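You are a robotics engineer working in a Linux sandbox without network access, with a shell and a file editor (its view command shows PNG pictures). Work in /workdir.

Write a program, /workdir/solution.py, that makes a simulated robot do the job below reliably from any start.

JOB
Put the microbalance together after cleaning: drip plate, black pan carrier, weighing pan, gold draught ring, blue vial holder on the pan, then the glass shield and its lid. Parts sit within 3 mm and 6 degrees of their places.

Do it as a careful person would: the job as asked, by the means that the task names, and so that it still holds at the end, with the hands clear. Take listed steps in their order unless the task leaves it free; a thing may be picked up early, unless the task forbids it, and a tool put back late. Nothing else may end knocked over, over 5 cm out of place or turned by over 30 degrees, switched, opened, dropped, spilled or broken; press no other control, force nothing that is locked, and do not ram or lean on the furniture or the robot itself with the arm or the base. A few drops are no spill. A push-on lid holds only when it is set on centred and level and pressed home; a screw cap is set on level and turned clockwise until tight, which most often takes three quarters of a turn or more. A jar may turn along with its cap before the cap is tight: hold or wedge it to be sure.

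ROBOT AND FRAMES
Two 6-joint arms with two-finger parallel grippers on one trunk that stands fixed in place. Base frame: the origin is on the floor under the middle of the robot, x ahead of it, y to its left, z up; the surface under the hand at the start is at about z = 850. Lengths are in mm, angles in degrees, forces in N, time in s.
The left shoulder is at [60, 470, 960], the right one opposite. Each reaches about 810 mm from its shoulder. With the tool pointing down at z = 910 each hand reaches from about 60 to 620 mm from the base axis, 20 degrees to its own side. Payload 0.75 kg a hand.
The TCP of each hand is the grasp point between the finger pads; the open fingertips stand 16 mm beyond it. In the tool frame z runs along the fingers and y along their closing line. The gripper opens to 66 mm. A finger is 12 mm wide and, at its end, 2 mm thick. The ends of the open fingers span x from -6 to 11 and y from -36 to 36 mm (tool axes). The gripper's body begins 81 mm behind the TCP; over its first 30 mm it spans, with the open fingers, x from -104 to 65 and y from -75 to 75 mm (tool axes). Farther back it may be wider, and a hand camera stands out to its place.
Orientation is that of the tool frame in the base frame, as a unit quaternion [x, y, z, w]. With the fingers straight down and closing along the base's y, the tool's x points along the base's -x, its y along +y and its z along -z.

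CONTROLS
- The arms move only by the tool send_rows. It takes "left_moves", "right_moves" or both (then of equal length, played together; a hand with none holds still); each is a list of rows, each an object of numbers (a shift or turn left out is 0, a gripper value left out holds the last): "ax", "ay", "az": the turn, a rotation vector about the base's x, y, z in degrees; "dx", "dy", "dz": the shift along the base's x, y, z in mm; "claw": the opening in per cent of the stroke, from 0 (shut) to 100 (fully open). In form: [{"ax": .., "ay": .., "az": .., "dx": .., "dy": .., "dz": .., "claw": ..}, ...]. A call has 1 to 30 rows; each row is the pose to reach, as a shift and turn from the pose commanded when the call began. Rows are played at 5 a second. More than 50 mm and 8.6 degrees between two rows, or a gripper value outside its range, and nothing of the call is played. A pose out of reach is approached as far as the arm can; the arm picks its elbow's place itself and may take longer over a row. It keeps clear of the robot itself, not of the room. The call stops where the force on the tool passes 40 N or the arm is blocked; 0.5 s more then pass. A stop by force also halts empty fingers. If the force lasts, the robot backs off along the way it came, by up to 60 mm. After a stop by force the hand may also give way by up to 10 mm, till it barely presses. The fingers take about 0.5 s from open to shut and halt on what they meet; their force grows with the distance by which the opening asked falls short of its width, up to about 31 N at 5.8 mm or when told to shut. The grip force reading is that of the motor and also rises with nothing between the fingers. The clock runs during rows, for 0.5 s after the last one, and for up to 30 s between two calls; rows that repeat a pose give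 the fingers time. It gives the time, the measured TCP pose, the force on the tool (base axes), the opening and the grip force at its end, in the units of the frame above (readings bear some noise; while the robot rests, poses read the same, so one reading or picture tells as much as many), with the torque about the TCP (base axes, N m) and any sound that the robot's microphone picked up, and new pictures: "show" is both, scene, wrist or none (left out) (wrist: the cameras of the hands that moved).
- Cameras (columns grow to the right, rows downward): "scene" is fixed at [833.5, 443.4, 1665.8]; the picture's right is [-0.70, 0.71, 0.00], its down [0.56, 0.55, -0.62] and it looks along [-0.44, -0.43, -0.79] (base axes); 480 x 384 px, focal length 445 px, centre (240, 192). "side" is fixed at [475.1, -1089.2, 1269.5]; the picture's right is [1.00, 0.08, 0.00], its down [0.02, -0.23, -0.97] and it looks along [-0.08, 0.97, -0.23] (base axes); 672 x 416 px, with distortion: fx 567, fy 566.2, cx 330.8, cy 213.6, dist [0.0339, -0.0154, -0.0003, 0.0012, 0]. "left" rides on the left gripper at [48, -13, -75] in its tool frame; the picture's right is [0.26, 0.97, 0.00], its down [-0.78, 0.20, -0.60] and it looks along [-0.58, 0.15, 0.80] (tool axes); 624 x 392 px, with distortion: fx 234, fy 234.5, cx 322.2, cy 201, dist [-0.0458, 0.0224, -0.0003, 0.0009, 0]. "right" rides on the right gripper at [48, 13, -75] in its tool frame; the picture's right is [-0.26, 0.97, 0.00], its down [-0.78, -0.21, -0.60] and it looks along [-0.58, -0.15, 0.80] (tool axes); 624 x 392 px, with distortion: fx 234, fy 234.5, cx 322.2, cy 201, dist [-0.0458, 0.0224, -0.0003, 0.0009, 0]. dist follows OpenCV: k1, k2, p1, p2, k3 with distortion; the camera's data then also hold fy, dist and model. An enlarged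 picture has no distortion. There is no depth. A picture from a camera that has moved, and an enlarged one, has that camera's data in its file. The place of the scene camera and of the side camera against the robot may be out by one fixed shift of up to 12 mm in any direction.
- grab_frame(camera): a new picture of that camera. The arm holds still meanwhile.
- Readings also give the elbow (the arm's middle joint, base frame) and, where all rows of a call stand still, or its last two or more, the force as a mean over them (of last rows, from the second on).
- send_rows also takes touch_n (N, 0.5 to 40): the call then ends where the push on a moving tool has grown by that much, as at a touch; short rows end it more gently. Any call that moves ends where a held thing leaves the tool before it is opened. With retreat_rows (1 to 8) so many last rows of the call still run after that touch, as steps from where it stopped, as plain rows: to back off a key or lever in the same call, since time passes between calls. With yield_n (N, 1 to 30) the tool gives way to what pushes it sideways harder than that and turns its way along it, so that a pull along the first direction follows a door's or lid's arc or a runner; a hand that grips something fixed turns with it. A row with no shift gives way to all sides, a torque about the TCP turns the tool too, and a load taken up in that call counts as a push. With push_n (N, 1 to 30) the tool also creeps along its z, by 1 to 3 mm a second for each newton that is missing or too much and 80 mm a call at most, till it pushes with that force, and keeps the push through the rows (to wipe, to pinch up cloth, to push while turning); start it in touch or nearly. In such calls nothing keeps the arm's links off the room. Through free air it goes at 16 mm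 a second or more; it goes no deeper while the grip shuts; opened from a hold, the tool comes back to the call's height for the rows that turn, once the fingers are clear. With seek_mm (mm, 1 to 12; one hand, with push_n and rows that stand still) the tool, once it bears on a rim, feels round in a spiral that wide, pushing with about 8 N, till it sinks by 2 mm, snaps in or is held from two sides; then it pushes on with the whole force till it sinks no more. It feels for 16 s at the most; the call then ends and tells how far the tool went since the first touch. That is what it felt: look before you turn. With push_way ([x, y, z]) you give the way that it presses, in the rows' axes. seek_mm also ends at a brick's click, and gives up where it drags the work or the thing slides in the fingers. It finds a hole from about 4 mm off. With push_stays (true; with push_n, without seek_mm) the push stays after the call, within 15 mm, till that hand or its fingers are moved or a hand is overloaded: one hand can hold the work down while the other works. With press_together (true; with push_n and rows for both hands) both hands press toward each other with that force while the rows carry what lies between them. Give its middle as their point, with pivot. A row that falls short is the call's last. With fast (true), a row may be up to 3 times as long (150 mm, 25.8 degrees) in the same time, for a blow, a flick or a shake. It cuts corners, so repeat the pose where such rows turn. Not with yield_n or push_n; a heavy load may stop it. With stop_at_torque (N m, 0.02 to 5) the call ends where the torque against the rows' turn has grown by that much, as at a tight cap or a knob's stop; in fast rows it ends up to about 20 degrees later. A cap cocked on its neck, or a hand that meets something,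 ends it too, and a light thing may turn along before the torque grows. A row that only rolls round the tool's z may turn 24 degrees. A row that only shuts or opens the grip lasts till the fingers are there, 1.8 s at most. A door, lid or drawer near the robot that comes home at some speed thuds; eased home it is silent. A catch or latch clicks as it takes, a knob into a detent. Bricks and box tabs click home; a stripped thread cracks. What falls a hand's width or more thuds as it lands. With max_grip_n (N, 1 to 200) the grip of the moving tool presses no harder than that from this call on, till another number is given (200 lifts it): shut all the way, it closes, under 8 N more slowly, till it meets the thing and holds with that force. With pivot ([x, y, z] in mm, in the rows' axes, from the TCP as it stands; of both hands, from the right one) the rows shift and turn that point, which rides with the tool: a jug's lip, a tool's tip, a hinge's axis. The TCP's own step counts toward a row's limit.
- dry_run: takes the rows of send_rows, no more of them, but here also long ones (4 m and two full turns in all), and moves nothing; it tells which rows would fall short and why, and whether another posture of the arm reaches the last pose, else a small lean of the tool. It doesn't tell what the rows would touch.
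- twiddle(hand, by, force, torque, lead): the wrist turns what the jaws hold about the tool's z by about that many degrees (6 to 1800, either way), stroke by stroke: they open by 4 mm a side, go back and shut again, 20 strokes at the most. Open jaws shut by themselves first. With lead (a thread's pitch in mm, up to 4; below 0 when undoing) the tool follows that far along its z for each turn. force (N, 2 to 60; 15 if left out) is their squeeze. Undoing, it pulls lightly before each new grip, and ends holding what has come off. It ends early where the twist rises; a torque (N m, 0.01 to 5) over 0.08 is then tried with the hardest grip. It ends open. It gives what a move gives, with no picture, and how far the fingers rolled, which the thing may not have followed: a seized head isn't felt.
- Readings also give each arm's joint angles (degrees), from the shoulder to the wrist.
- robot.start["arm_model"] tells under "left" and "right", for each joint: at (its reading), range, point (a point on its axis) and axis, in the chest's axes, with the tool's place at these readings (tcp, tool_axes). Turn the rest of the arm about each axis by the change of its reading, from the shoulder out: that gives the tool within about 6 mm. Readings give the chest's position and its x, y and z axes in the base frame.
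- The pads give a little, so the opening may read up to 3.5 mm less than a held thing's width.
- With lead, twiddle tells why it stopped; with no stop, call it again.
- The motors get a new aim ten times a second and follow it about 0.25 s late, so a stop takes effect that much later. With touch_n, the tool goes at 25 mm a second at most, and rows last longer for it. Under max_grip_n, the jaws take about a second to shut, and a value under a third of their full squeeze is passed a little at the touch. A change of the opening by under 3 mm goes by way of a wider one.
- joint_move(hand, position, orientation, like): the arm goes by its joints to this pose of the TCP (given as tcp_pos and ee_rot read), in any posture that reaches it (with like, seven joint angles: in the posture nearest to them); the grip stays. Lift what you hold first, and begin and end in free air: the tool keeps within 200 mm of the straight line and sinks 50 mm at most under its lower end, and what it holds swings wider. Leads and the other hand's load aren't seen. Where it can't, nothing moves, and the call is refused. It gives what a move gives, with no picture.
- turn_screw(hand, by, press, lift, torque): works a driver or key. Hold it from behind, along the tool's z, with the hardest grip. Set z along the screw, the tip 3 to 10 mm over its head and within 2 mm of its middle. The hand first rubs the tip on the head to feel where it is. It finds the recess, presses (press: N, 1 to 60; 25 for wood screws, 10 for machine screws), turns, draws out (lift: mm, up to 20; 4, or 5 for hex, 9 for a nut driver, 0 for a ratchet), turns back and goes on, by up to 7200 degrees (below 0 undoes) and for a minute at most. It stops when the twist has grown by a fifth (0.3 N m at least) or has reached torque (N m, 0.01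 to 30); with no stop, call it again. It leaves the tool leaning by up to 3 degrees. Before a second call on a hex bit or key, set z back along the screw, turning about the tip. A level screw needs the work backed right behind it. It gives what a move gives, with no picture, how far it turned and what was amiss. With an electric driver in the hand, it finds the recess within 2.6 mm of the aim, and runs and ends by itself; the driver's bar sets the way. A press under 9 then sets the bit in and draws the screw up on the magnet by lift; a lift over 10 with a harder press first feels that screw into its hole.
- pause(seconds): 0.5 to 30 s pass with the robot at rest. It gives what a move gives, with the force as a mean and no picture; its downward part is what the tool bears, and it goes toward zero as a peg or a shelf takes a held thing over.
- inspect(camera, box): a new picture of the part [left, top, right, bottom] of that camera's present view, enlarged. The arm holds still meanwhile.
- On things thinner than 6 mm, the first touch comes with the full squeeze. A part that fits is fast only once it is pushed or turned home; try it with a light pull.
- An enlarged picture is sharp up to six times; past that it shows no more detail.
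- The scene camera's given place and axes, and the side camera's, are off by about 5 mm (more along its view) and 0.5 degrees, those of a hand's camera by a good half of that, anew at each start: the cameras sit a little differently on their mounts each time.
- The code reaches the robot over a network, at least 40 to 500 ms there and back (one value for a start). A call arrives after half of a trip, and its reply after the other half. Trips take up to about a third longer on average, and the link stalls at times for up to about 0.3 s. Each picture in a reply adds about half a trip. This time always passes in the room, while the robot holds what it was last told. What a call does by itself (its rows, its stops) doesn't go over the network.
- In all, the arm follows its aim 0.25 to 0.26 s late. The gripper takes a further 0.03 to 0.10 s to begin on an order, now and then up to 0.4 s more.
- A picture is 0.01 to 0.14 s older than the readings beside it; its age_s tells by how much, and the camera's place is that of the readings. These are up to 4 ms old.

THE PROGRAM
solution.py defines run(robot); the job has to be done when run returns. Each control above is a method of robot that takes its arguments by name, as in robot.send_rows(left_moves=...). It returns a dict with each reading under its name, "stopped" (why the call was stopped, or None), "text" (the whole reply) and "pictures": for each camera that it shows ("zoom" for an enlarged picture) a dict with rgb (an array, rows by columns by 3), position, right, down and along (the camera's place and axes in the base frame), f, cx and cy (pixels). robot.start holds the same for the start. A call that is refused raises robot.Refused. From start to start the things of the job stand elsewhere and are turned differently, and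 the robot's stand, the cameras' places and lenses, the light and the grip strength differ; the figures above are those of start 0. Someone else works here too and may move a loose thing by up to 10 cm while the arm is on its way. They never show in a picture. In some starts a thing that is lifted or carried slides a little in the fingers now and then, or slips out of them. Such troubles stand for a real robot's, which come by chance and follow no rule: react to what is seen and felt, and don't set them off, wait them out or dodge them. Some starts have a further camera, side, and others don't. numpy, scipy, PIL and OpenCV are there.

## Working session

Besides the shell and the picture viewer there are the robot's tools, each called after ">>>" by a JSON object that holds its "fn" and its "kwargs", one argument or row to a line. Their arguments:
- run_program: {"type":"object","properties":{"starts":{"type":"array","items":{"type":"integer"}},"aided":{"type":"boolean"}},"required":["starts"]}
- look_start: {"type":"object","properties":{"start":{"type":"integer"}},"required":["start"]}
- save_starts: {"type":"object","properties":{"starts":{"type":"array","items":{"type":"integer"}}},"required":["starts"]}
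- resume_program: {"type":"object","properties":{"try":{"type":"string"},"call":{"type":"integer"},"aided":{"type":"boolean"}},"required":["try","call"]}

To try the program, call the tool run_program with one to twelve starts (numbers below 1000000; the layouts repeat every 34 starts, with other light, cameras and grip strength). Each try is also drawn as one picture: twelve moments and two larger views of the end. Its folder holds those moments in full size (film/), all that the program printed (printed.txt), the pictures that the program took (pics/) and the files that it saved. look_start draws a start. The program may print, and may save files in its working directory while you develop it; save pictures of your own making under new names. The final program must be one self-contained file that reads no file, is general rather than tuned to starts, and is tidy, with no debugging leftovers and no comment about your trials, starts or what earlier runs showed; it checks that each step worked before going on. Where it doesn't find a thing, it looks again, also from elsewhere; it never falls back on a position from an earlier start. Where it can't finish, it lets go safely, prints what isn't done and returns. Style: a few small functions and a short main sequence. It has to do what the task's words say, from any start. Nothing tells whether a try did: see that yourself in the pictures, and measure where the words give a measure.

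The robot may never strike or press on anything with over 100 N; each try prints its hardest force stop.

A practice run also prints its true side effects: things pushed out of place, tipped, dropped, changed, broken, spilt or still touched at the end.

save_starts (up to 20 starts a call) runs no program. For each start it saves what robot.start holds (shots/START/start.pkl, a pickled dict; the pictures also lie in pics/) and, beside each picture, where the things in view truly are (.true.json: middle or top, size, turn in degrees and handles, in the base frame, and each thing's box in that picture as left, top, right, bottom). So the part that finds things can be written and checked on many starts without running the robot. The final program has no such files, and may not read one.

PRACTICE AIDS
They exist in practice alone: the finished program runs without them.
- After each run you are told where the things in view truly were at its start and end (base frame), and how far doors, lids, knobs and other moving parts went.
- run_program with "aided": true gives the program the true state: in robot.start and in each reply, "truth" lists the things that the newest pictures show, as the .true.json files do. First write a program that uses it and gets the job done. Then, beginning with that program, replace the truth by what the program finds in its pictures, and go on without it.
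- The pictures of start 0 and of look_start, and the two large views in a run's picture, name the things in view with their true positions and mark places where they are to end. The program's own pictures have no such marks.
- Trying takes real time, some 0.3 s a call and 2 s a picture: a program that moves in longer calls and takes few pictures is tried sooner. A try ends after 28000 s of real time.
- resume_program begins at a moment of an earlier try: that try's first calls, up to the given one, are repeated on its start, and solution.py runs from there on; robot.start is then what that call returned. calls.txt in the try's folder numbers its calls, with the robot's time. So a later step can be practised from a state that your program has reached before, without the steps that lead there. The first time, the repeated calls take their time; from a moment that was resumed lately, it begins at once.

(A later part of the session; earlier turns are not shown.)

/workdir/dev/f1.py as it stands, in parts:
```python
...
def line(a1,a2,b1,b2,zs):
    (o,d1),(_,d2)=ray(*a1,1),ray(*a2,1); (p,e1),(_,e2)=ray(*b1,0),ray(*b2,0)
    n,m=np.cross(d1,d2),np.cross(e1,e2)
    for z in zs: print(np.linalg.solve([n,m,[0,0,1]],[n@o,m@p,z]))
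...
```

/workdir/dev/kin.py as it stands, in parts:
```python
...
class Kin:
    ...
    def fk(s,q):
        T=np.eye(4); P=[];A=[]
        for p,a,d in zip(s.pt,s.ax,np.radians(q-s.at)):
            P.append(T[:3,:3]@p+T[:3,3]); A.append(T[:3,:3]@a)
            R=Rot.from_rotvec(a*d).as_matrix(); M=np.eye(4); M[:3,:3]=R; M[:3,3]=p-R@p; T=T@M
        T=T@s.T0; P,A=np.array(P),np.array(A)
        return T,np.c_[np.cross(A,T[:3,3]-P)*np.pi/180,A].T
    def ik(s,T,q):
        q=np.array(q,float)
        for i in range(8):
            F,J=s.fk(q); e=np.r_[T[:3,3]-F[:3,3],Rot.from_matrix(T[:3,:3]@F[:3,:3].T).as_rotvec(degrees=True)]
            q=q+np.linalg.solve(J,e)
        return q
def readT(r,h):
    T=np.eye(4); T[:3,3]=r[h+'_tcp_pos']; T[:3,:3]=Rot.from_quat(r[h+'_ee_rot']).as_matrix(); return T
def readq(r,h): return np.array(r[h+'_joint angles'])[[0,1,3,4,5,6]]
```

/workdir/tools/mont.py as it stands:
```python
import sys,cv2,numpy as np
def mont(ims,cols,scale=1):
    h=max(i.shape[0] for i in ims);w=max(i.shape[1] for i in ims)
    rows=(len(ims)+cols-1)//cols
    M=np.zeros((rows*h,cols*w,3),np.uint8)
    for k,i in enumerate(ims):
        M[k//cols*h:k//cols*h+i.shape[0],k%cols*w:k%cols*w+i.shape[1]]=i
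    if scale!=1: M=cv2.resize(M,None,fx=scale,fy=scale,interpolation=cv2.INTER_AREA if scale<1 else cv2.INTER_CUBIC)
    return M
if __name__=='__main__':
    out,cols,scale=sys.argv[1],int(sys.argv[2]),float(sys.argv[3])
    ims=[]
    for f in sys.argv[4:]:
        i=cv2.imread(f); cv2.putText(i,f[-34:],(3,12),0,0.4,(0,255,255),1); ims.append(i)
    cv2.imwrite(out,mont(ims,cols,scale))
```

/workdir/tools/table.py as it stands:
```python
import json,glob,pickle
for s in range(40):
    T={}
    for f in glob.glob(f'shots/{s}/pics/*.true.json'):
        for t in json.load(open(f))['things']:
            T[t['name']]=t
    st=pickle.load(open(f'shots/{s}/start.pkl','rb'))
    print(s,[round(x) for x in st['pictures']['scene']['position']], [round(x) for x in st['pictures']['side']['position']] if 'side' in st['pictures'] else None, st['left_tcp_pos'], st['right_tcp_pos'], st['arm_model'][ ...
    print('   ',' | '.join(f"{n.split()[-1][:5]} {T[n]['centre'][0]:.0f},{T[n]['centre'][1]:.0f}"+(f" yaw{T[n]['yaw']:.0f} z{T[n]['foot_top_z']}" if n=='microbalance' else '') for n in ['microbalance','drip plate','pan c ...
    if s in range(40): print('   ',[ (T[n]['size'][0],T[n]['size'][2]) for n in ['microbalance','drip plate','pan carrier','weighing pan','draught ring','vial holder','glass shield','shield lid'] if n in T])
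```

View /workdir/start0/pics/000_scene.png

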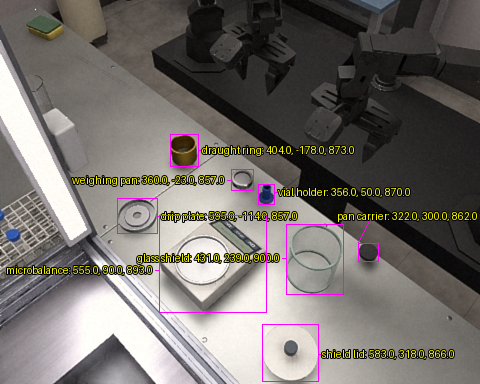

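View /workdir/start0/pics/000_side.png

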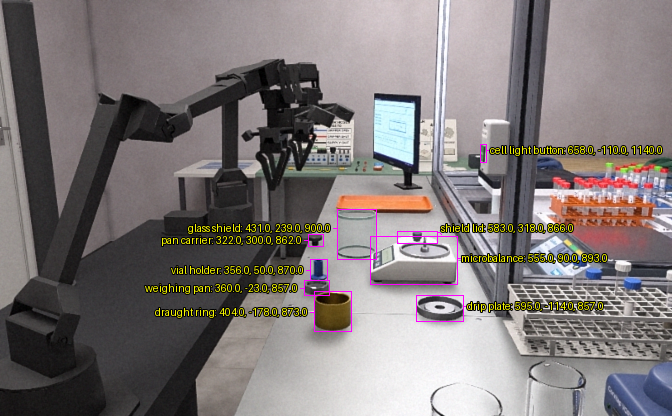

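```bash
cd /workdir && python tools/table.py | awk 'NR%3!=0' | cut -c1-260 | head -68; rm dev/bundle.pkl; ls runs/006_start2 runs/006_start2/pics | head -40; cat shots/0/pics/000_scene.true.json | head -c 2500
```

```text
0 [834, 443, 1666] [475, -1089, 1270] [304.7, 180.9, 1082.6] [285.2, -53.4, 1081.8] [60.0, 470.0, 0.0]
    micro 555,90 yaw-90 z[850.0, 936.0] | plate 595,-114 | carri 322,300 | pan 360,-23 | ring 404,-178 | holde 356,50 | shiel 431,239 | lid 583,318 []
1 [814, 308, 1631] [642, 1149, 1373] [346.0, 235.0, 1082.7] [273.7, -95.1, 1082.3] [60.0, 470.0, 0.0]
    micro 455,140 yaw-90 z[850.0, 936.0] | plate 435,-129 | carri 255,350 | pan 376,-14 | ring 481,17 | holde 296,41 | shiel 287,248 | lid 509,317 ['top drawer']
2 [918, 276, 1594] [863, 768, 1239] [325.1, 345.2, 1083.6] [290.1, -15.4, 1080.8] [60.0, 470.0, 0.0]
    micro 455,190 yaw-90 z[850.0, 936.0] | plate 502,-27 | carri 270,324 | pan 261,129 | ring 394,-36 | holde 347,53 | shiel 281,440 | lid 459,400 ['tube cap']
3 [-244, 202, 1803] [766, 763, 1357] [318.3, 391.1, 1155.8] [300.3, -469.8, 1158.7] [60.0, 470.0, 0.0]
    micro 455,190 yaw-90 z[850.0, 936.0] | plate 489,-23 | carri 278,63 | pan 265,176 | ring 354,5 | holde 343,81 | shiel 323,385 | lid 479,421 []
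4 [986, 222, 1541] [316, -712, 1287] [263.6, 122.0, 1082.8] [277.9, -82.1, 1081.7] [60.0, 470.0, 0.0]
    micro 505,40 yaw-90 z[850.0, 936.0] | plate 554,-104 | carri 367,40 | pan 287,195 | ring 367,-78 | holde 329,-157 | shiel 395,200 | lid 540,304 []
5 [784, 713, 1474] [573, -582, 1256] [276.6, 222.0, 1141.5] [283.5, -61.2, 1081.8] [60.0, 470.0, 0.0]
    micro 455,140 yaw-90 z[850.0, 936.0] | plate 496,-26 | carri 292,163 | pan 266,82 | ring 375,4 | holde 300,-30 | shiel 280,296 | lid 484,402 []
6 [806, 530, 1585] [1410, 242, 1518] [314.7, 163.9, 1082.9] [270.6, -104.2, 1082.5] [60.0, 470.0, 0.0]
    micro 505,90 yaw-90 z[850.0, 936.0] | plate 545,-98 | carri 356,115 | pan 328,27 | ring 436,-33 | holde 405,-125 | shiel 363,294 | lid 504,303 []
7 [1231, 519, 1632] [427, -738, 1222] [314.7, 162.8, 1082.6] [260.3, -127.9, 1123.3] [60.0, 470.0, 0.0]
    micro 505,40 yaw-90 z[850.0, 936.0] | plate 551,-111 | carri 370,138 | pan 380,-187 | ring 398,-97 | holde 339,-7 | shiel 409,249 | lid 554,226 []
8 [745, 741, 1449] [117, 909, 1362] [329.8, 257.2, 1083.0] [288.3, -31.7, 1080.6] [60.0, 470.0, 0.0]
    micro 455,190 yaw-90 z[850.0, 936.0] | plate 492,-63 | carri 324,213 | pan 275,44 | ring 397,61 | holde 547,74 | shiel 330,407 | lid 475,349 ['top drawer', 'tube cap']
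9 [680, 329, 1668] [572, -760, 1279] [282.3, 67.7, 1080.9] [332.1, -254.2, 1083.5] [60.0, 470.0, 0.0]
    micro 455,-10 yaw-90 z[850.0, 936.0] | plate 501,-177 | carri 274,28 | pan 463,-283 | ring 263,-235 | holde 328,-124 | shiel 303,129 | lid 454,181 ['tube cap', 'top drawer', 'empty tube', 'test-tube rack']
10 [908, 500, 1478] [476, -1110, 1462] [270.2, 107.1, 1082.1] [345.3, -236.8, 1083.0] [60.0, 470.0, 0.0]
    micro 505,-10 yaw-90 z[850.0, 936.0] | plate 557,-224 | carri 500,-115 | pan 335,-15 | ring 422,-201 | holde 393,-119 | shiel 371,244 | lid 542,138 ['tube cap', 'top drawer']
11 [902, 241, 1501] [749, -970, 1357] [274.5, 94.1, 1082.7] [264.9, -117.7, 1121.1] [60.0, 470.0, 0.0]
    micro 505,40 yaw-90 z[850.0, 936.0] | plate 508,-99 | carri 307,21 | pan 309,-151 | ring 419,-208 | holde 408,-77 | shiel 325,212 | lid 524,208 []
12 [877, 291, 1666] [445, 994, 1360] [330.9, 256.8, 1083.4] [285.8, -50.6, 1104.8] [60.0, 470.0, 0.0]
    micro 455,190 yaw-90 z[850.0, 936.0] | plate 526,-6 | carri 297,174 | pan 417,48 | ring 366,-87 | holde 242,86 | shiel 333,482 | lid 479,379 ['top drawer', 'tube cap']
13 [773, 524, 1560] [162, -750, 1313] [268.4, 110.9, 1082.3] [274.1, -94.3, 1082.4] [60.0, 470.0, 0.0]
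    micro 455,40 yaw-90 z[850.0, 936.0] | plate 515,-154 | carri 399,-177 | pan 258,-150 | ring 408,-87 | holde 263,199 | shiel 273,2 | lid 437,235 []
14 [644, -277, 1712] [199, 978, 1186] [289.9, 203.5, 1139.6] [282.9, -64.3, 1081.3] [60.0, 470.0, 0.0]
    micro 455,190 yaw-90 z[850.0, 936.0] | plate 523,-87 | carri 221,199 | pan 304,112 | ring 444,28 | holde 281,-11 | shiel 313,389 | lid 488,351 ['top drawer']
15 [494, -321, 1791] [222, -999, 1352] [347.6, 694.7, 1069.4] [264.8, -117.1, 1108.7] [60.0, 470.0, 0.0]
    micro 555,-10 yaw-90 z[850.0, 936.0] | plate 489,-163 | carri 356,235 | pan 386,-142 | ring 366,65 | holde 394,-66 | shiel 467,174 | lid 612,177 []
16 [515, 969, 1883] [1102, 365, 1330] [284.9, 211.6, 1124.1] [287.2, -42.1, 1080.5] [60.0, 470.0, 0.0]
    micro 555,140 yaw-90 z[850.0, 936.0] | plate 560,-28 | carri 418,236 | pan 398,112 | ring 444,-19 | holde 316,-61 | shiel 394,368 | lid 538,313 []
17 [1001, 253, 1538] [616, -662, 1241] [266.6, 115.3, 1082.1] [279.1, -79.0, 1081.7] [60.0, 470.0, 0.0]
    micro 555,90 yaw-90 z[850.0, 936.0] | plate 556,-103 | carri 353,-102 | pan 445,-128 | ring 431,-36 | holde 345,62 | shiel 403,306 | lid 531,282 []
18 [656, 669, 1544] [628, -713, 1291] [270.6, 105.8, 1081.5] [275.8, -87.6, 1082.1] [60.0, 470.0, 0.0]
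    micro 455,40 yaw-90 z[850.0, 936.0] | plate 524,-171 | carri 262,-13 | pan 290,74 | ring 371,-174 | holde 284,-144 | shiel 384,271 | lid 518,198 []
19 [737, 650, 1649] [1340, 780, 1395] [324.5, 402.1, 1147.3] [300.6, -470.2, 1157.7] [60.0, 470.0, 0.0]
    micro 505,190 yaw-90 z[850.0, 936.0] | plate 542,-30 | carri 487,314 | pan 287,214 | ring 331,33 | holde 369,158 | shiel 360,356 | lid 514,446 []
20 [533, 679, 1612] [647, -952, 1333] [303.7, 182.0, 1082.2] [282.6, -65.2, 1081.6] [60.0, 470.0, 0.0]
    micro 505,140 yaw-90 z[850.0, 936.0] | plate 551,-28 | carri 307,39 | pan 416,-3 | ring 358,135 | holde 359,-85 | shiel 417,287 | lid 559,329 []
21 [295, -864, 1692] [1115, 468, 1442] [428.5, 373.9, 1082.7] [380.1, -646.1, 1066.9] [60.0, 470.0, 0.0]
    micro 555,90 yaw-90 z[850.0, 936.0] | plate 475,-163 | carri 380,-37 | pan 495,224 | ring 592,-51 | holde 407,154 | shiel 379,263 | lid 609,335 []
22 [809, 353, 1670] [640, -1016, 1504] [269.7, 106.9, 1118.0] [262.5, -123.0, 1083.0] [60.0, 470.0, 0.0]
    micro 505,-10 yaw-90 z[850.0, 936.0] | plate 561,-159 | carri 303,-58 | pan 345,136 | ring 277,-200 | holde 370,-139 | shiel 405,258 | lid 552,149 []
23 [46, -756, 1720] [741, -981, 1362] [270.4, 229.4, 1161.3] [390.1, -625.2, 1066.5] [60.0, 470.0, 0.0]
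    micro 555,140 yaw-90 z[850.0, 936.0] | plate 605,5 | carri 348,345 | pan 336,156 | ring 525,-148 | holde 415,153 | shiel 462,303 | lid 601,353 []
24 [833, 189, 1695] [766, 1216, 1282] [367.7, 305.1, 1083.4] [288.4, -33.1, 1081.0] [60.0, 470.0, 0.0]
    micro 455,140 yaw-90 z[850.0, 936.0] | plate 524,-27 | carri 262,61 | pan 378,282 | ring 339,-86 | holde 324,110 | shiel 255,337 | lid 501,369 []
25 [648, -450, 1640] [664, -1036, 1374] [309.7, 172.6, 1083.7] [285.7, -53.4, 1081.6] [60.0, 470.0, 0.0]
    micro 505,40 yaw-90 z[850.0, 936.0] | plate 530,-147 | carri 363,50 | pan 376,154 | ring 353,-124 | holde 318,-29 | shiel 371,271 | lid 517,302 []
26 [331, -923, 1692] [1088, 354, 1270] [270.4, 104.2, 1110.8] [332.4, -713.2, 1072.4] [60.0, 470.0, 0.0]
    micro 505,40 yaw-90 z[850.0, 936.0] | plate 315,-164 | carri 352,115 | pan 313,24 | ring 421,-122 | holde 526,-97 | shiel 346,262 | lid 513,241 []
27 [969, 557, 1845] [471, -645, 1238] [335.1, 250.0, 1083.2] [280.6, -72.8, 1081.7] [60.0, 470.0, 0.0]
    micro 455,140 yaw-90 z[850.0, 936.0] | plate 503,-5 | carri 423,-139 | pan 291,-89 | ring 279,24 | holde 399,28 | shiel 309,301 | lid 475,296 []
28 [955, 262, 1575] [211, 992, 1278] [362.0, 409.7, 1145.8] [288.8, -31.4, 1081.0] [60.0, 470.0, 0.0]
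    micro 505,190 yaw-90 z[850.0, 936.0] | plate 477,23 | carri 355,37 | pan 330,204 | ring 316,400 | holde 336,134 | shiel 435,493 | lid 540,335 []
29 [837, 354, 1606] [248, 833, 1257] [311.6, 170.0, 1122.8] [279.5, -78.9, 1104.3] [60.0, 470.0, 0.0]
    micro 505,90 yaw-90 z[850.0, 936.0] | plate 557,-113 | carri 378,-51 | pan 352,148 | ring 440,-183 | holde 308,-93 | shiel 378,263 | lid 523,256 []
30 [783, 520, 1537] [581, -757, 1222] [272.0, 100.6, 1081.4] [268.7, -110.0, 1110.0] [60.0, 470.0, 0.0]
    micro 505,-10 yaw-90 z[850.0, 936.0] | plate 492,-208 | carri 345,-216 | pan 363,103 | ring 337,-22 | holde 307,-111 | shiel 385,250 | lid 554,152 []
31 [298, 1107, 1662] [1023, 109, 1371] [265.8, 117.1, 1082.3] [282.7, -64.9, 1081.4] [60.0, 470.0, 0.0]
    micro 455,90 yaw-90 z[850.0, 936.0] | plate 418,-99 | carri 255,139 | pan 252,47 | ring 286,-45 | holde 309,-137 | shiel 297,352 | lid 472,273 []
32 [611, 603, 1649] [711, -638, 1320] [302.1, 185.7, 1083.4] [289.2, -25.8, 1081.0] [60.0, 470.0, 0.0]
    micro 505,90 yaw-90 z[850.0, 936.0] | plate 524,-40 | carri 607,-147 | pan 324,78 | ring 374,-28 | holde 335,169 | shiel 361,275 | lid 492,248 []
33 [701, 675, 1467] [516, -1032, 1510] [276.0, 89.7, 1081.5] [262.2, -124.2, 1082.6] [60.0, 470.0, 0.0]
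    micro 455,40 yaw-90 z[850.0, 936.0] | plate 490,-189 | carri 310,-73 | pan 286,-4 | ring 401,-83 | holde 367,-173 | shiel 351,286 | lid 508,197 []
runs/006_start2:
calls.txt
film
film.png
log.pkl
pics
printed.txt
solution.py

runs/006_start2/pics:
000_left.json
000_left.png
000_right.json
000_right.png
000_scene.json
000_scene.png
000_side.json
000_side.png
001_zoom.json
001_zoom.png
002_zoom.json
002_zoom.png
003_zoom.json
003_zoom.png
004_zoom.json
004_zoom.png
005_zoom.json
005_zoom.png
006_zoom.json
006_zoom.png
007_zoom.json
007_zoom.png
008_zoom.json
008_zoom.png
009_zoom.json
009_zoom.png
010_zoom.json
010_zoom.png
011_zoom.json
011_zoom.png
{"time_s": 0.0, "things": [{"name": "drip plate", "centre": [595.0, -114.0, 857.0], "size": [84.0, 84.0, 14.0], "yaw": -144.0, "tilt": 0, "foot_top_z": [850.0, 864.0], "box": [117, 198, 157, 233]}, {"name": "pan carrier", "centre": [322.0, 300.0, 862.0], "size": [38.0, 38.0, 24.0], "yaw": 116.0, "tilt": 0, "foot_top_z": [850.0, 874.0], "box": [358, 243, 378, 261]}, {"name": "weighing pan", "centre": [360.0, -23.0, 857.0], "size": [50.0, 50.0, 15.0], "yaw": 88.0, "tilt": 0, "foot_top_z": [850.0, 865.0], "box": [231, 169, 253, 190]}, {"name": "draught ring", "centre": [404.0, -178.0, 873.0], "size": [63.0, 63.0, 46.0], "yaw": 69.0, "tilt": 0, "foot_top_z": [850.0, 896.0], "box": [170, 134, 198, 166]}, {"name": "vial holder", "centre": [356.0, 50.0, 870.0], "size": [36.0, 36.0, 40.0], "yaw": 85.0, "tilt": 0, "foot_top_z": [850.0, 890.0], "box": [258, 184, 274, 204]}, {"name": "glass shield", "centre": [431.0, 239.0, 900.0], "size": [96.0, 96.0, 100.0], "yaw": 111.0, "tilt": 0, "foot_top_z": [850.0, 950.0], "box": [286, 224, 343, 294]}, {"name": "shield lid", "centre": [583.0, 318.0, 866.0], "size": [100.0, 100.0, 33.0], "yaw":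 -129.0, "tilt": 0, "foot_top_z": [850.0, 883.0], "box": [262, 324, 318, 381]}, {"name": "microbalance", "centre": [555.0, 90.0, 893.0], "size": [128.0, 176.0, 86.0], "yaw": -90.0, "tilt": 0, "foot_top_z": [850.0, 936.0], "box": [159, 215, 266, 312]}, {"name": "cell light button", "centre": [658.0, -110.0, 1140.0], "handles": [[656.0, -110.0, 1140.0]], "moves": "slides", "axis": [1.0, 0.0, 0.0], "now": -0.0, "shut_open": [0.0, 2.0]}]}
```

```bash
cd /workdir && python - <<'E'
import sys; sys.path.insert(0,'tools')
from mont import mont
import pickle,cv2
L=pickle.load(open('runs/006_start17/log.pkl','rb'))
ims=[]
for e in L:
    if e[0]=='pic':
        print(e[1],e[4],e[2]['rgb'].shape,e[2]['f'])
        ims.append(cv2.resize(e[2]['rgb'][:,:,::-1],None,fx=320/e[2]['rgb'].shape[0],fy=320/e[2]['rgb'].shape[0],interpolation=cv2.INTER_AREA))
ims=[i[:, (i.shape[1]-400)//2:(i.shape[1]-400)//2+400] for i in ims]
cv2.imwrite('view/a.png',mont(ims[:16],4,1))
E
```

```text
scene microbalance (384, 480, 3) 1422.5
scene microbalance (384, 480, 3) 2630.7
scene drip plate (384, 480, 3) 3215.3
scene pan carrier (384, 480, 3) 4220.1
scene weighing pan (384, 480, 3) 3956.4
scene draught ring (384, 480, 3) 3895.5
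scene vial holder (384, 480, 3) 4051.3
scene glass shield (384, 480, 3) 2240.8
scene shield lid (384, 480, 3) 2500.8
side microbalance (416, 672, 3) 1572.6
side microbalance (416, 672, 3) 2945.9
side drip plate (416, 672, 3) 2647.1
side pan carrier (416, 672, 3) 3274.1
side weighing pan (416, 672, 3) 3019.5
side draught ring (416, 672, 3) 3416.6
side vial holder (416, 672, 3) 3946.2
side glass shield (416, 672, 3) 2980.3
side shield lid (416, 672, 3) 3427.8
```

View /workdir/view/a.png

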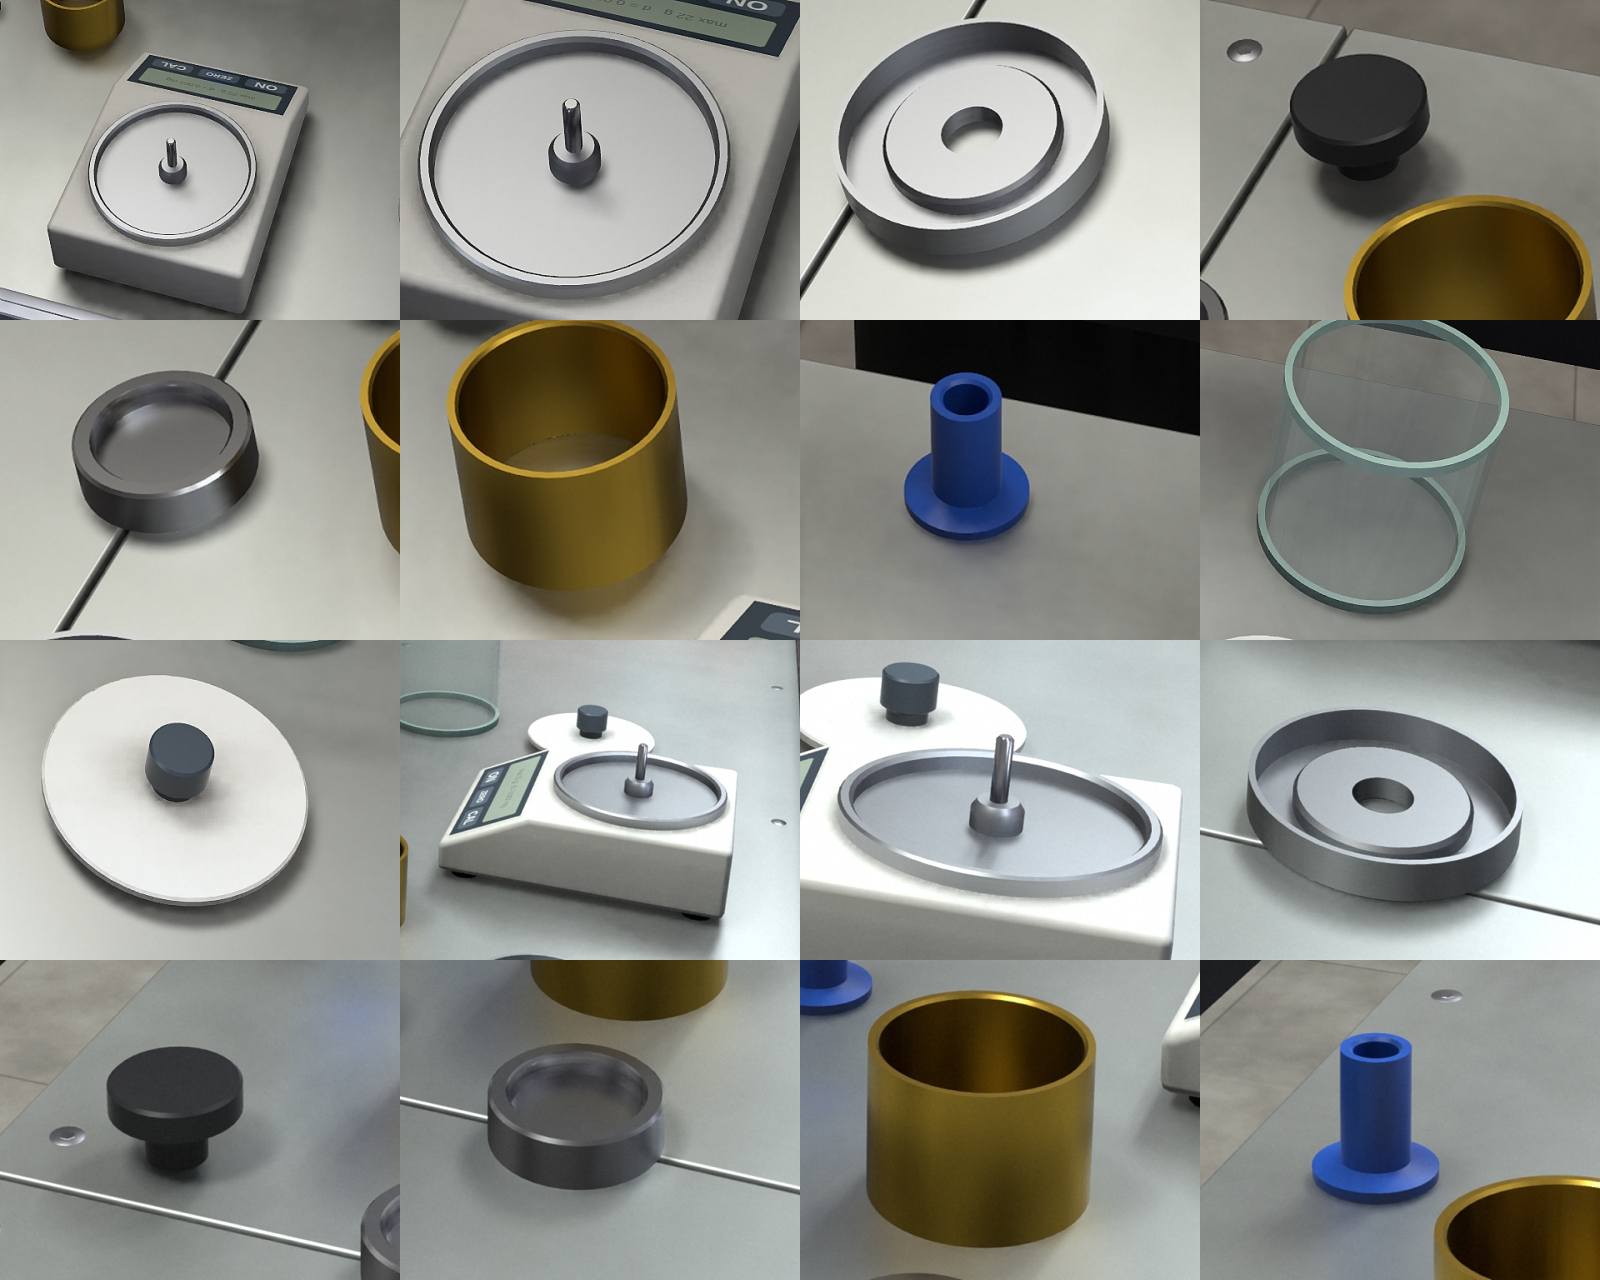

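```bash
cd /workdir && cat > dev/a4.py <<'E'
import sys,pickle,numpy as np
sys.path.insert(0,'dev')
from kin import *
import cv2
ims=[]
for run in ['007_start5','007_start17']:
    L=pickle.load(open(f'runs/{run}/log.pkl','rb'))
    K=Kin(L[0][1],'left')
    rows=[e for e in L if e[0]=='rows' and isinstance(e[5],tuple)]
    qc=np.array([e[5][1] for e in rows]); q=np.array([readq(e[4],'left') for e in rows])
    qi=np.array([K.ik(readT(e[4],'left'),readq(e[4],'left')) for e in rows])
    print(run,np.abs(qi-q).max(0).round(2), qc[4].round(1))
    im=np.full((6*130,800,3),255,np.uint8)
    for j in range(6):
        y0=65+130*j; cv2.line(im,(0,y0),(800,y0),(200,200,200))
        for arr,col in ((qc,(0,0,255)),(q,(255,0,0))):
            p=np.c_[np.arange(len(arr))*800/len(arr),y0-(arr[:,j]-qc[4,j])*(28 if j!=5 else 14)]
            cv2.polylines(im,[(p*16).astype(np.int32)],False,col,1,cv2.LINE_AA,4)
    ims.append(im)
cv2.imwrite('view/a.png',np.hstack(ims))
print(rows[10][4]['text'])
print({k:v for k,v in rows[10][4].items() if k not in('text','truth')})
E
python dev/a4.py
```

```text
007_start5 [0.11 0.13 0.17 0.2  0.23 0.26] [38.  15.3 89.4 -0.  45.4 -0. ]
007_start17 [0.1  0.16 0.26 0.16 0.26 0.19] [36.  39.5 49.7  0.  60.9 -0.1]
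time_s: 20.1
left_tcp_pos: [567.1, 87.2, 980.9]
left_ee_rot: [0.309, 0.916, -0.089, 0.239]
left_wrist_force: [-0.9, 0.8, 0.6]
left_torque: [0.01, 0.07, 0.0]
left_gripper_width: 65.9
left_grip_force: 0.0
left_joint angles: [36.7, 39.6, 0.0, 50.1, 1.4, 60.9, -1.0]
left_elbow: [249.8, 328.1, 1152.9]
right_tcp_pos: [279.2, -78.9, 1080.3]
right_ee_rot: [-0.001, 1.0, -0.006, -0.003]
right_wrist_force: [1.0, 1.4, 1.2]
right_torque: [-0.03, 0.01, -0.05]
right_gripper_width: 65.9
right_grip_force: 0.0
right_joint angles: [60.7, 19.6, 0.0, 59.4, 0.0, 101.9, 60.6]
right_elbow: [137.1, -333.0, 1222.9]
left joints allow a turn about the tool's z of: [170.0, -170.0]
chest position: [-0.0, -0.0, 960.2]
chest axes: [[1.0, 0.0, 0.0], [0.0, 1.0, 0.0], [0.0, 0.0, 1.0]]
{'stopped': None, 'time_s': 20.1, 'left_tcp_pos': [567.1, 87.2, 980.9], 'left_ee_rot': [0.309, 0.916, -0.089, 0.239], 'left_wrist_force': [-0.9, 0.8, 0.6], 'left_torque': [0.01, 0.07, 0.0], 'left_gripper_width': 65.9, 'left_grip_force': 0.0, 'left_joint angles': [36.7, 39.6, 0.0, 50.1, 1.4, 60.9, -1.0], 'left_elbow': [249.8, 328.1, 1152.9], 'right_tcp_pos': [279.2, -78.9, 1080.3], 'right_ee_rot': [-0.001, 1.0, -0.006, -0.003], 'right_wrist_force': [1.0, 1.4, 1.2], 'right_torque': [-0.03, 0.01, -0.05], 'right_gripper_width': 65.9, 'right_grip_force': 0.0, 'right_joint angles': [60.7, 19.6, 0.0, 59.4, 0.0, 101.9, 60.6], 'right_elbow': [137.1, -333.0, 1222.9], "left joints allow a turn about the tool's z of": [170.0, -170.0], 'chest position': [-0.0, -0.0, 960.2], 'chest axes': [[1.0, 0.0, 0.0], [0.0, 1.0, 0.0], [0.0, 0.0, 1.0]], 'pictures': {}}
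```

View /workdir/view/a.png

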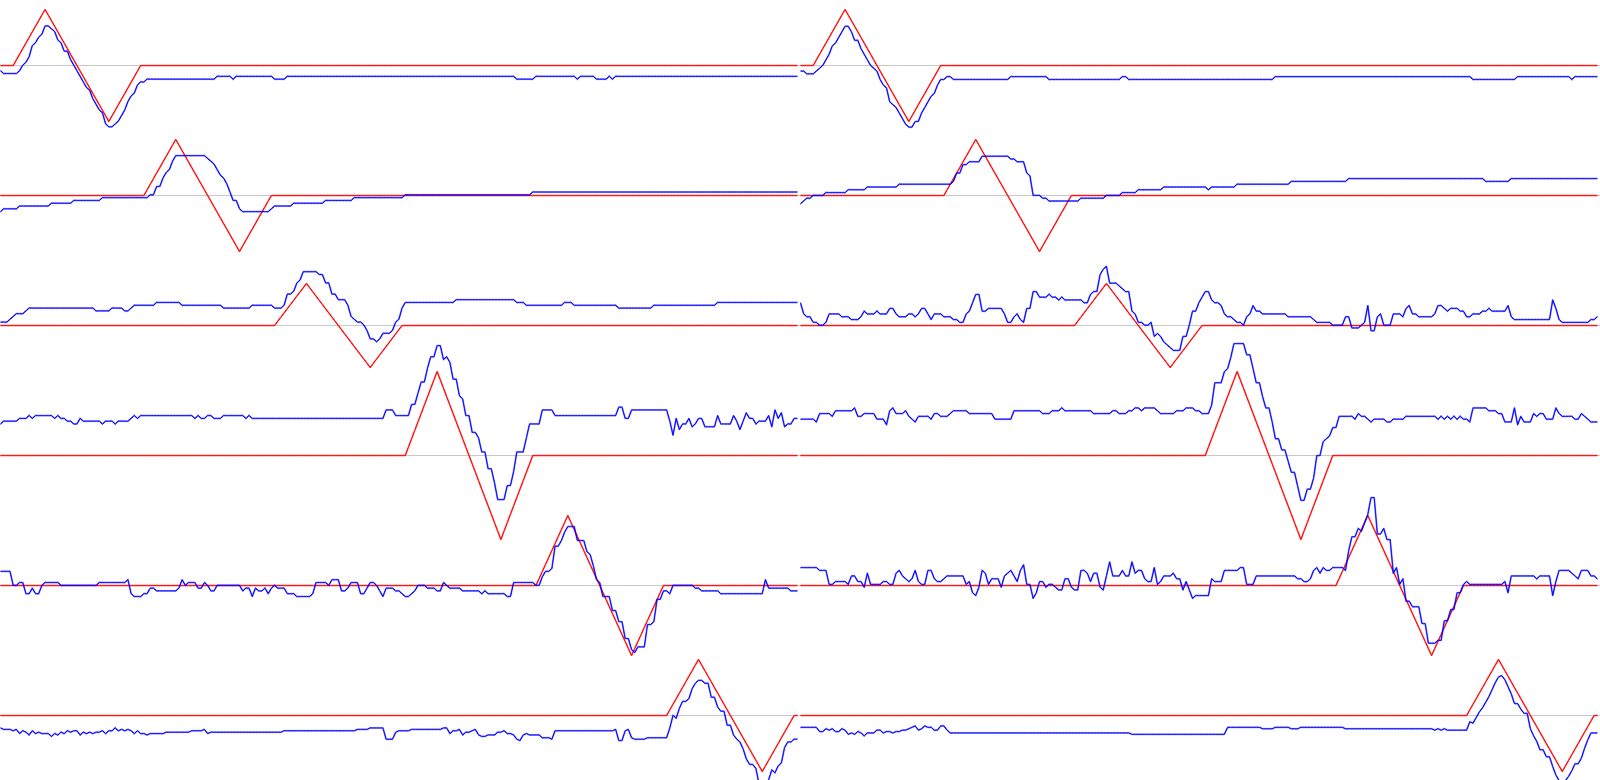

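```bash
cd /workdir && cat > dev/a5.py <<'E'
import sys,pickle,numpy as np
sys.path.insert(0,'dev')
from kin import *
import cv2
from scipy.optimize import least_squares
np.set_printoptions(suppress=True,precision=2,linewidth=200)
ims=[]
for run in ['007_start5','007_start17']:
    L=pickle.load(open(f'runs/{run}/log.pkl','rb'))
    K=Kin(L[0][1],'left')
    rows=[e for e in L if e[0]=='rows' and isinstance(e[5],tuple)]
    qc=np.array([e[5][1] for e in rows]); t=np.array([e[4]['time_s'] for e in rows])
    T=np.array([readT(e[4],'left') for e in rows])
    q=np.array([K.ik(x,readq(e[4],'left')) for x,e in zip(T,rows)])
    J=K.fk(qc[4])[1]; a=np.radians(-qc[4,0]); B=np.array([[np.cos(a),np.sin(a),0],[-np.sin(a),np.cos(a),0],[0,0,1]])
    Jp=B@J[:3]; print(Jp)
    def pred(p):
        mid,half,cr=p[:6],p[6:12],p[12:18]; out=[q[0]]
        for i in range(1,len(q)):
            x=np.clip(out[-1],qc[i]-mid-half,qc[i]-mid+half); x=x+(qc[i]-mid-x)*(1-np.exp(-abs(cr)*(t[i]-t[i-1]))); out.append(x)
        return np.array(out)
    f=lambda p:np.r_[((pred(p)-q)@Jp.T).ravel(),(pred(p)-q).ravel()]
    r=least_squares(f,np.r_[(qc-q).mean(0),.15,1,.35,.2,.3,.3,np.full(6,.01)])
    print(r.x.reshape(3,6)); e=(q-pred(r.x))@Jp.T; print('sd',e.std(0),'step sd',np.diff(e,axis=0).std(0))
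    im=np.full((3*200,800,3),255,np.uint8)
    for j in range(3):
        y0=100+200*j
        for k in (-1,0,1): cv2.line(im,(0,y0+30*k),(800,y0+30*k),(200,200,200))
        p=np.c_[np.arange(len(e))*800/len(e),y0-e[:,j]*30]
        cv2.polylines(im,[(p*16).astype(np.int32)],False,(255,0,0),1,cv2.LINE_AA,4)
    ims.append(im)
    print(np.c_[qc[5:25,0]-qc[4,0],(T[5:25,:3,3]-T[4,:3,3])@B.T,q[5:25]-q[4]])
cv2.imwrite('view/a.png',np.hstack(ims))
E
python dev/a5.py
```

```text
[[ 0.    0.43 -4.34 -0.   -3.02 -0.  ]
 [-9.19 -0.    0.   -2.48  0.    0.  ]
 [ 0.   -9.19 -6.81 -0.   -1.74 -0.  ]]
[[ 0.38 -0.44 -0.91 -1.3   0.21  1.24]
 [ 0.16  0.98  0.27  0.15  0.11  0.2 ]
 [ 0.02  0.01  0.    0.04 -0.    0.02]]
sd [0.71 0.37 0.88] step sd [0.45 0.46 0.46]
[[  0.2   -0.39   0.33  -0.8    0.02  -0.02   0.18  -0.2   -0.13   0.23]
 [  0.4   -0.81  -0.76  -1.1    0.06  -0.04   0.23   0.09  -0.07  -0.21]
 [  0.6   -0.91  -3.38  -1.5    0.33  -0.01   0.26   0.15  -0.07  -0.13]
 [  0.8   -0.11  -4.4   -1.5    0.48   0.03   0.27   0.    -0.36  -0.05]
 [  1.    -0.08  -6.4   -1.6    0.71   0.06   0.24  -0.05  -0.33  -0.13]
 [  1.2   -0.7   -9.18  -2.2    0.99   0.07   0.29   0.05  -0.2   -0.01]
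 [  1.4   -0.23 -10.59  -2.1    1.13   0.14   0.17   0.09  -0.18  -0.31]
 [  1.6   -0.74 -12.38  -2.4    1.33   0.05   0.37   0.11  -0.33  -0.13]
 [  1.8   -1.38 -13.51  -2.9    1.47   0.09   0.32   0.04  -0.06  -0.17]
 [  2.    -1.42 -15.57  -3.1    1.67   0.14   0.27   0.13   0.03  -0.13]
 [  1.8   -1.35 -15.65  -3.1    1.68   0.15   0.25   0.13   0.03  -0.11]
 [  1.6   -1.33 -14.87  -3.2    1.59   0.17   0.23   0.13   0.06  -0.47]
 [  1.4   -1.57 -13.91  -3.3    1.49   0.13   0.3    0.11   0.04  -0.29]
 [  1.2   -1.32 -11.31  -3.4    1.22   0.19   0.22   0.05   0.11  -0.27]
 [  1.    -1.58 -10.49  -3.6    1.19   0.11   0.4   -0.16  -0.08  -0.08]
 [  0.8   -1.33  -7.89  -3.5    0.87   0.15   0.32  -0.03  -0.02  -0.21]
 [  0.6   -1.28  -6.97  -3.8    0.83   0.19   0.3   -0.23  -0.01   0.12]
 [  0.4   -1.16  -4.2   -3.7    0.48   0.19   0.28  -0.07  -0.01  -0.09]
 [  0.2   -1.09  -2.5   -3.9    0.33   0.24   0.25  -0.21   0.03   0.09]
 [  0.    -1.15  -0.64  -4.     0.09   0.23   0.28  -0.08  -0.    -0.1 ]]
[[  0.     0.43  -2.95   0.    -3.02  -0.  ]
 [-11.11   0.    -0.    -3.05  -0.    -0.  ]
 [  0.   -11.11  -6.98  -0.    -1.74  -0.  ]]
[[ 0.43 -0.53 -0.6  -1.43 -0.02  1.08]
 [ 0.15  1.36  0.27  0.52  0.18  0.25]
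 [ 0.15  0.02  1.03  0.85  0.    0.14]]
sd [0.63 0.49 1.58] step sd [0.55 0.49 0.95]
[[  0.2    0.15  -0.38   0.1    0.03   0.06  -0.12   0.01   0.08  -0.08]
 [  0.4    0.22  -2.68   0.1    0.17   0.01  -0.01   0.25  -0.07  -0.26]
 [  0.6    0.37  -3.57  -0.1    0.27   0.05  -0.05   0.2   -0.07  -0.16]
 [  0.8    0.25  -5.62  -0.8    0.43   0.09  -0.01   0.3   -0.07  -0.14]
 [  1.     1.15  -8.56  -1.7    0.73   0.17   0.08   0.16  -0.46  -0.18]
 [  1.2    0.94 -10.82  -2.4    0.96   0.1    0.35   0.08  -0.68  -0.09]
 [  1.4    0.33 -12.37  -2.6    1.02   0.2    0.11   0.34  -0.24  -0.3 ]
 [  1.6    0.47 -15.11  -2.3    1.27   0.13   0.24   0.36  -0.44  -0.33]
 [  1.8    0.57 -17.63  -2.4    1.5    0.14   0.25   0.35  -0.5   -0.1 ]
 [  2.     0.7  -19.51  -2.4    1.66   0.2    0.15   0.36  -0.46  -0.31]
 [  1.8    0.9  -19.62  -2.4    1.66   0.16   0.26   0.4   -0.64  -0.59]
 [  1.6    0.34 -17.31  -2.8    1.46   0.22   0.12   0.38  -0.28  -0.48]
 [  1.4    0.65 -14.85  -2.7    1.23   0.27   0.02   0.42  -0.26  -0.38]
 [  1.2    1.13 -13.64  -2.5    1.21   0.27   0.03   0.08  -0.42  -0.2 ]
 [  1.     1.13  -9.56  -3.4    0.79   0.27   0.2    0.27  -0.56  -0.53]
 [  0.8    0.9   -7.87  -4.5    0.65   0.34   0.24   0.23  -0.51  -0.51]
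 [  0.6   -0.47  -6.15  -4.9    0.49   0.25   0.36   0.23  -0.18  -0.4 ]
 [  0.4    0.85  -4.57  -4.4    0.34   0.3    0.28   0.26  -0.53  -0.34]
 [  0.2    0.82  -2.49  -4.8    0.12   0.41   0.14   0.38  -0.36  -0.43]
 [  0.     0.95  -0.79  -4.9    0.05   0.39   0.2    0.08  -0.46  -0.2 ]]
```

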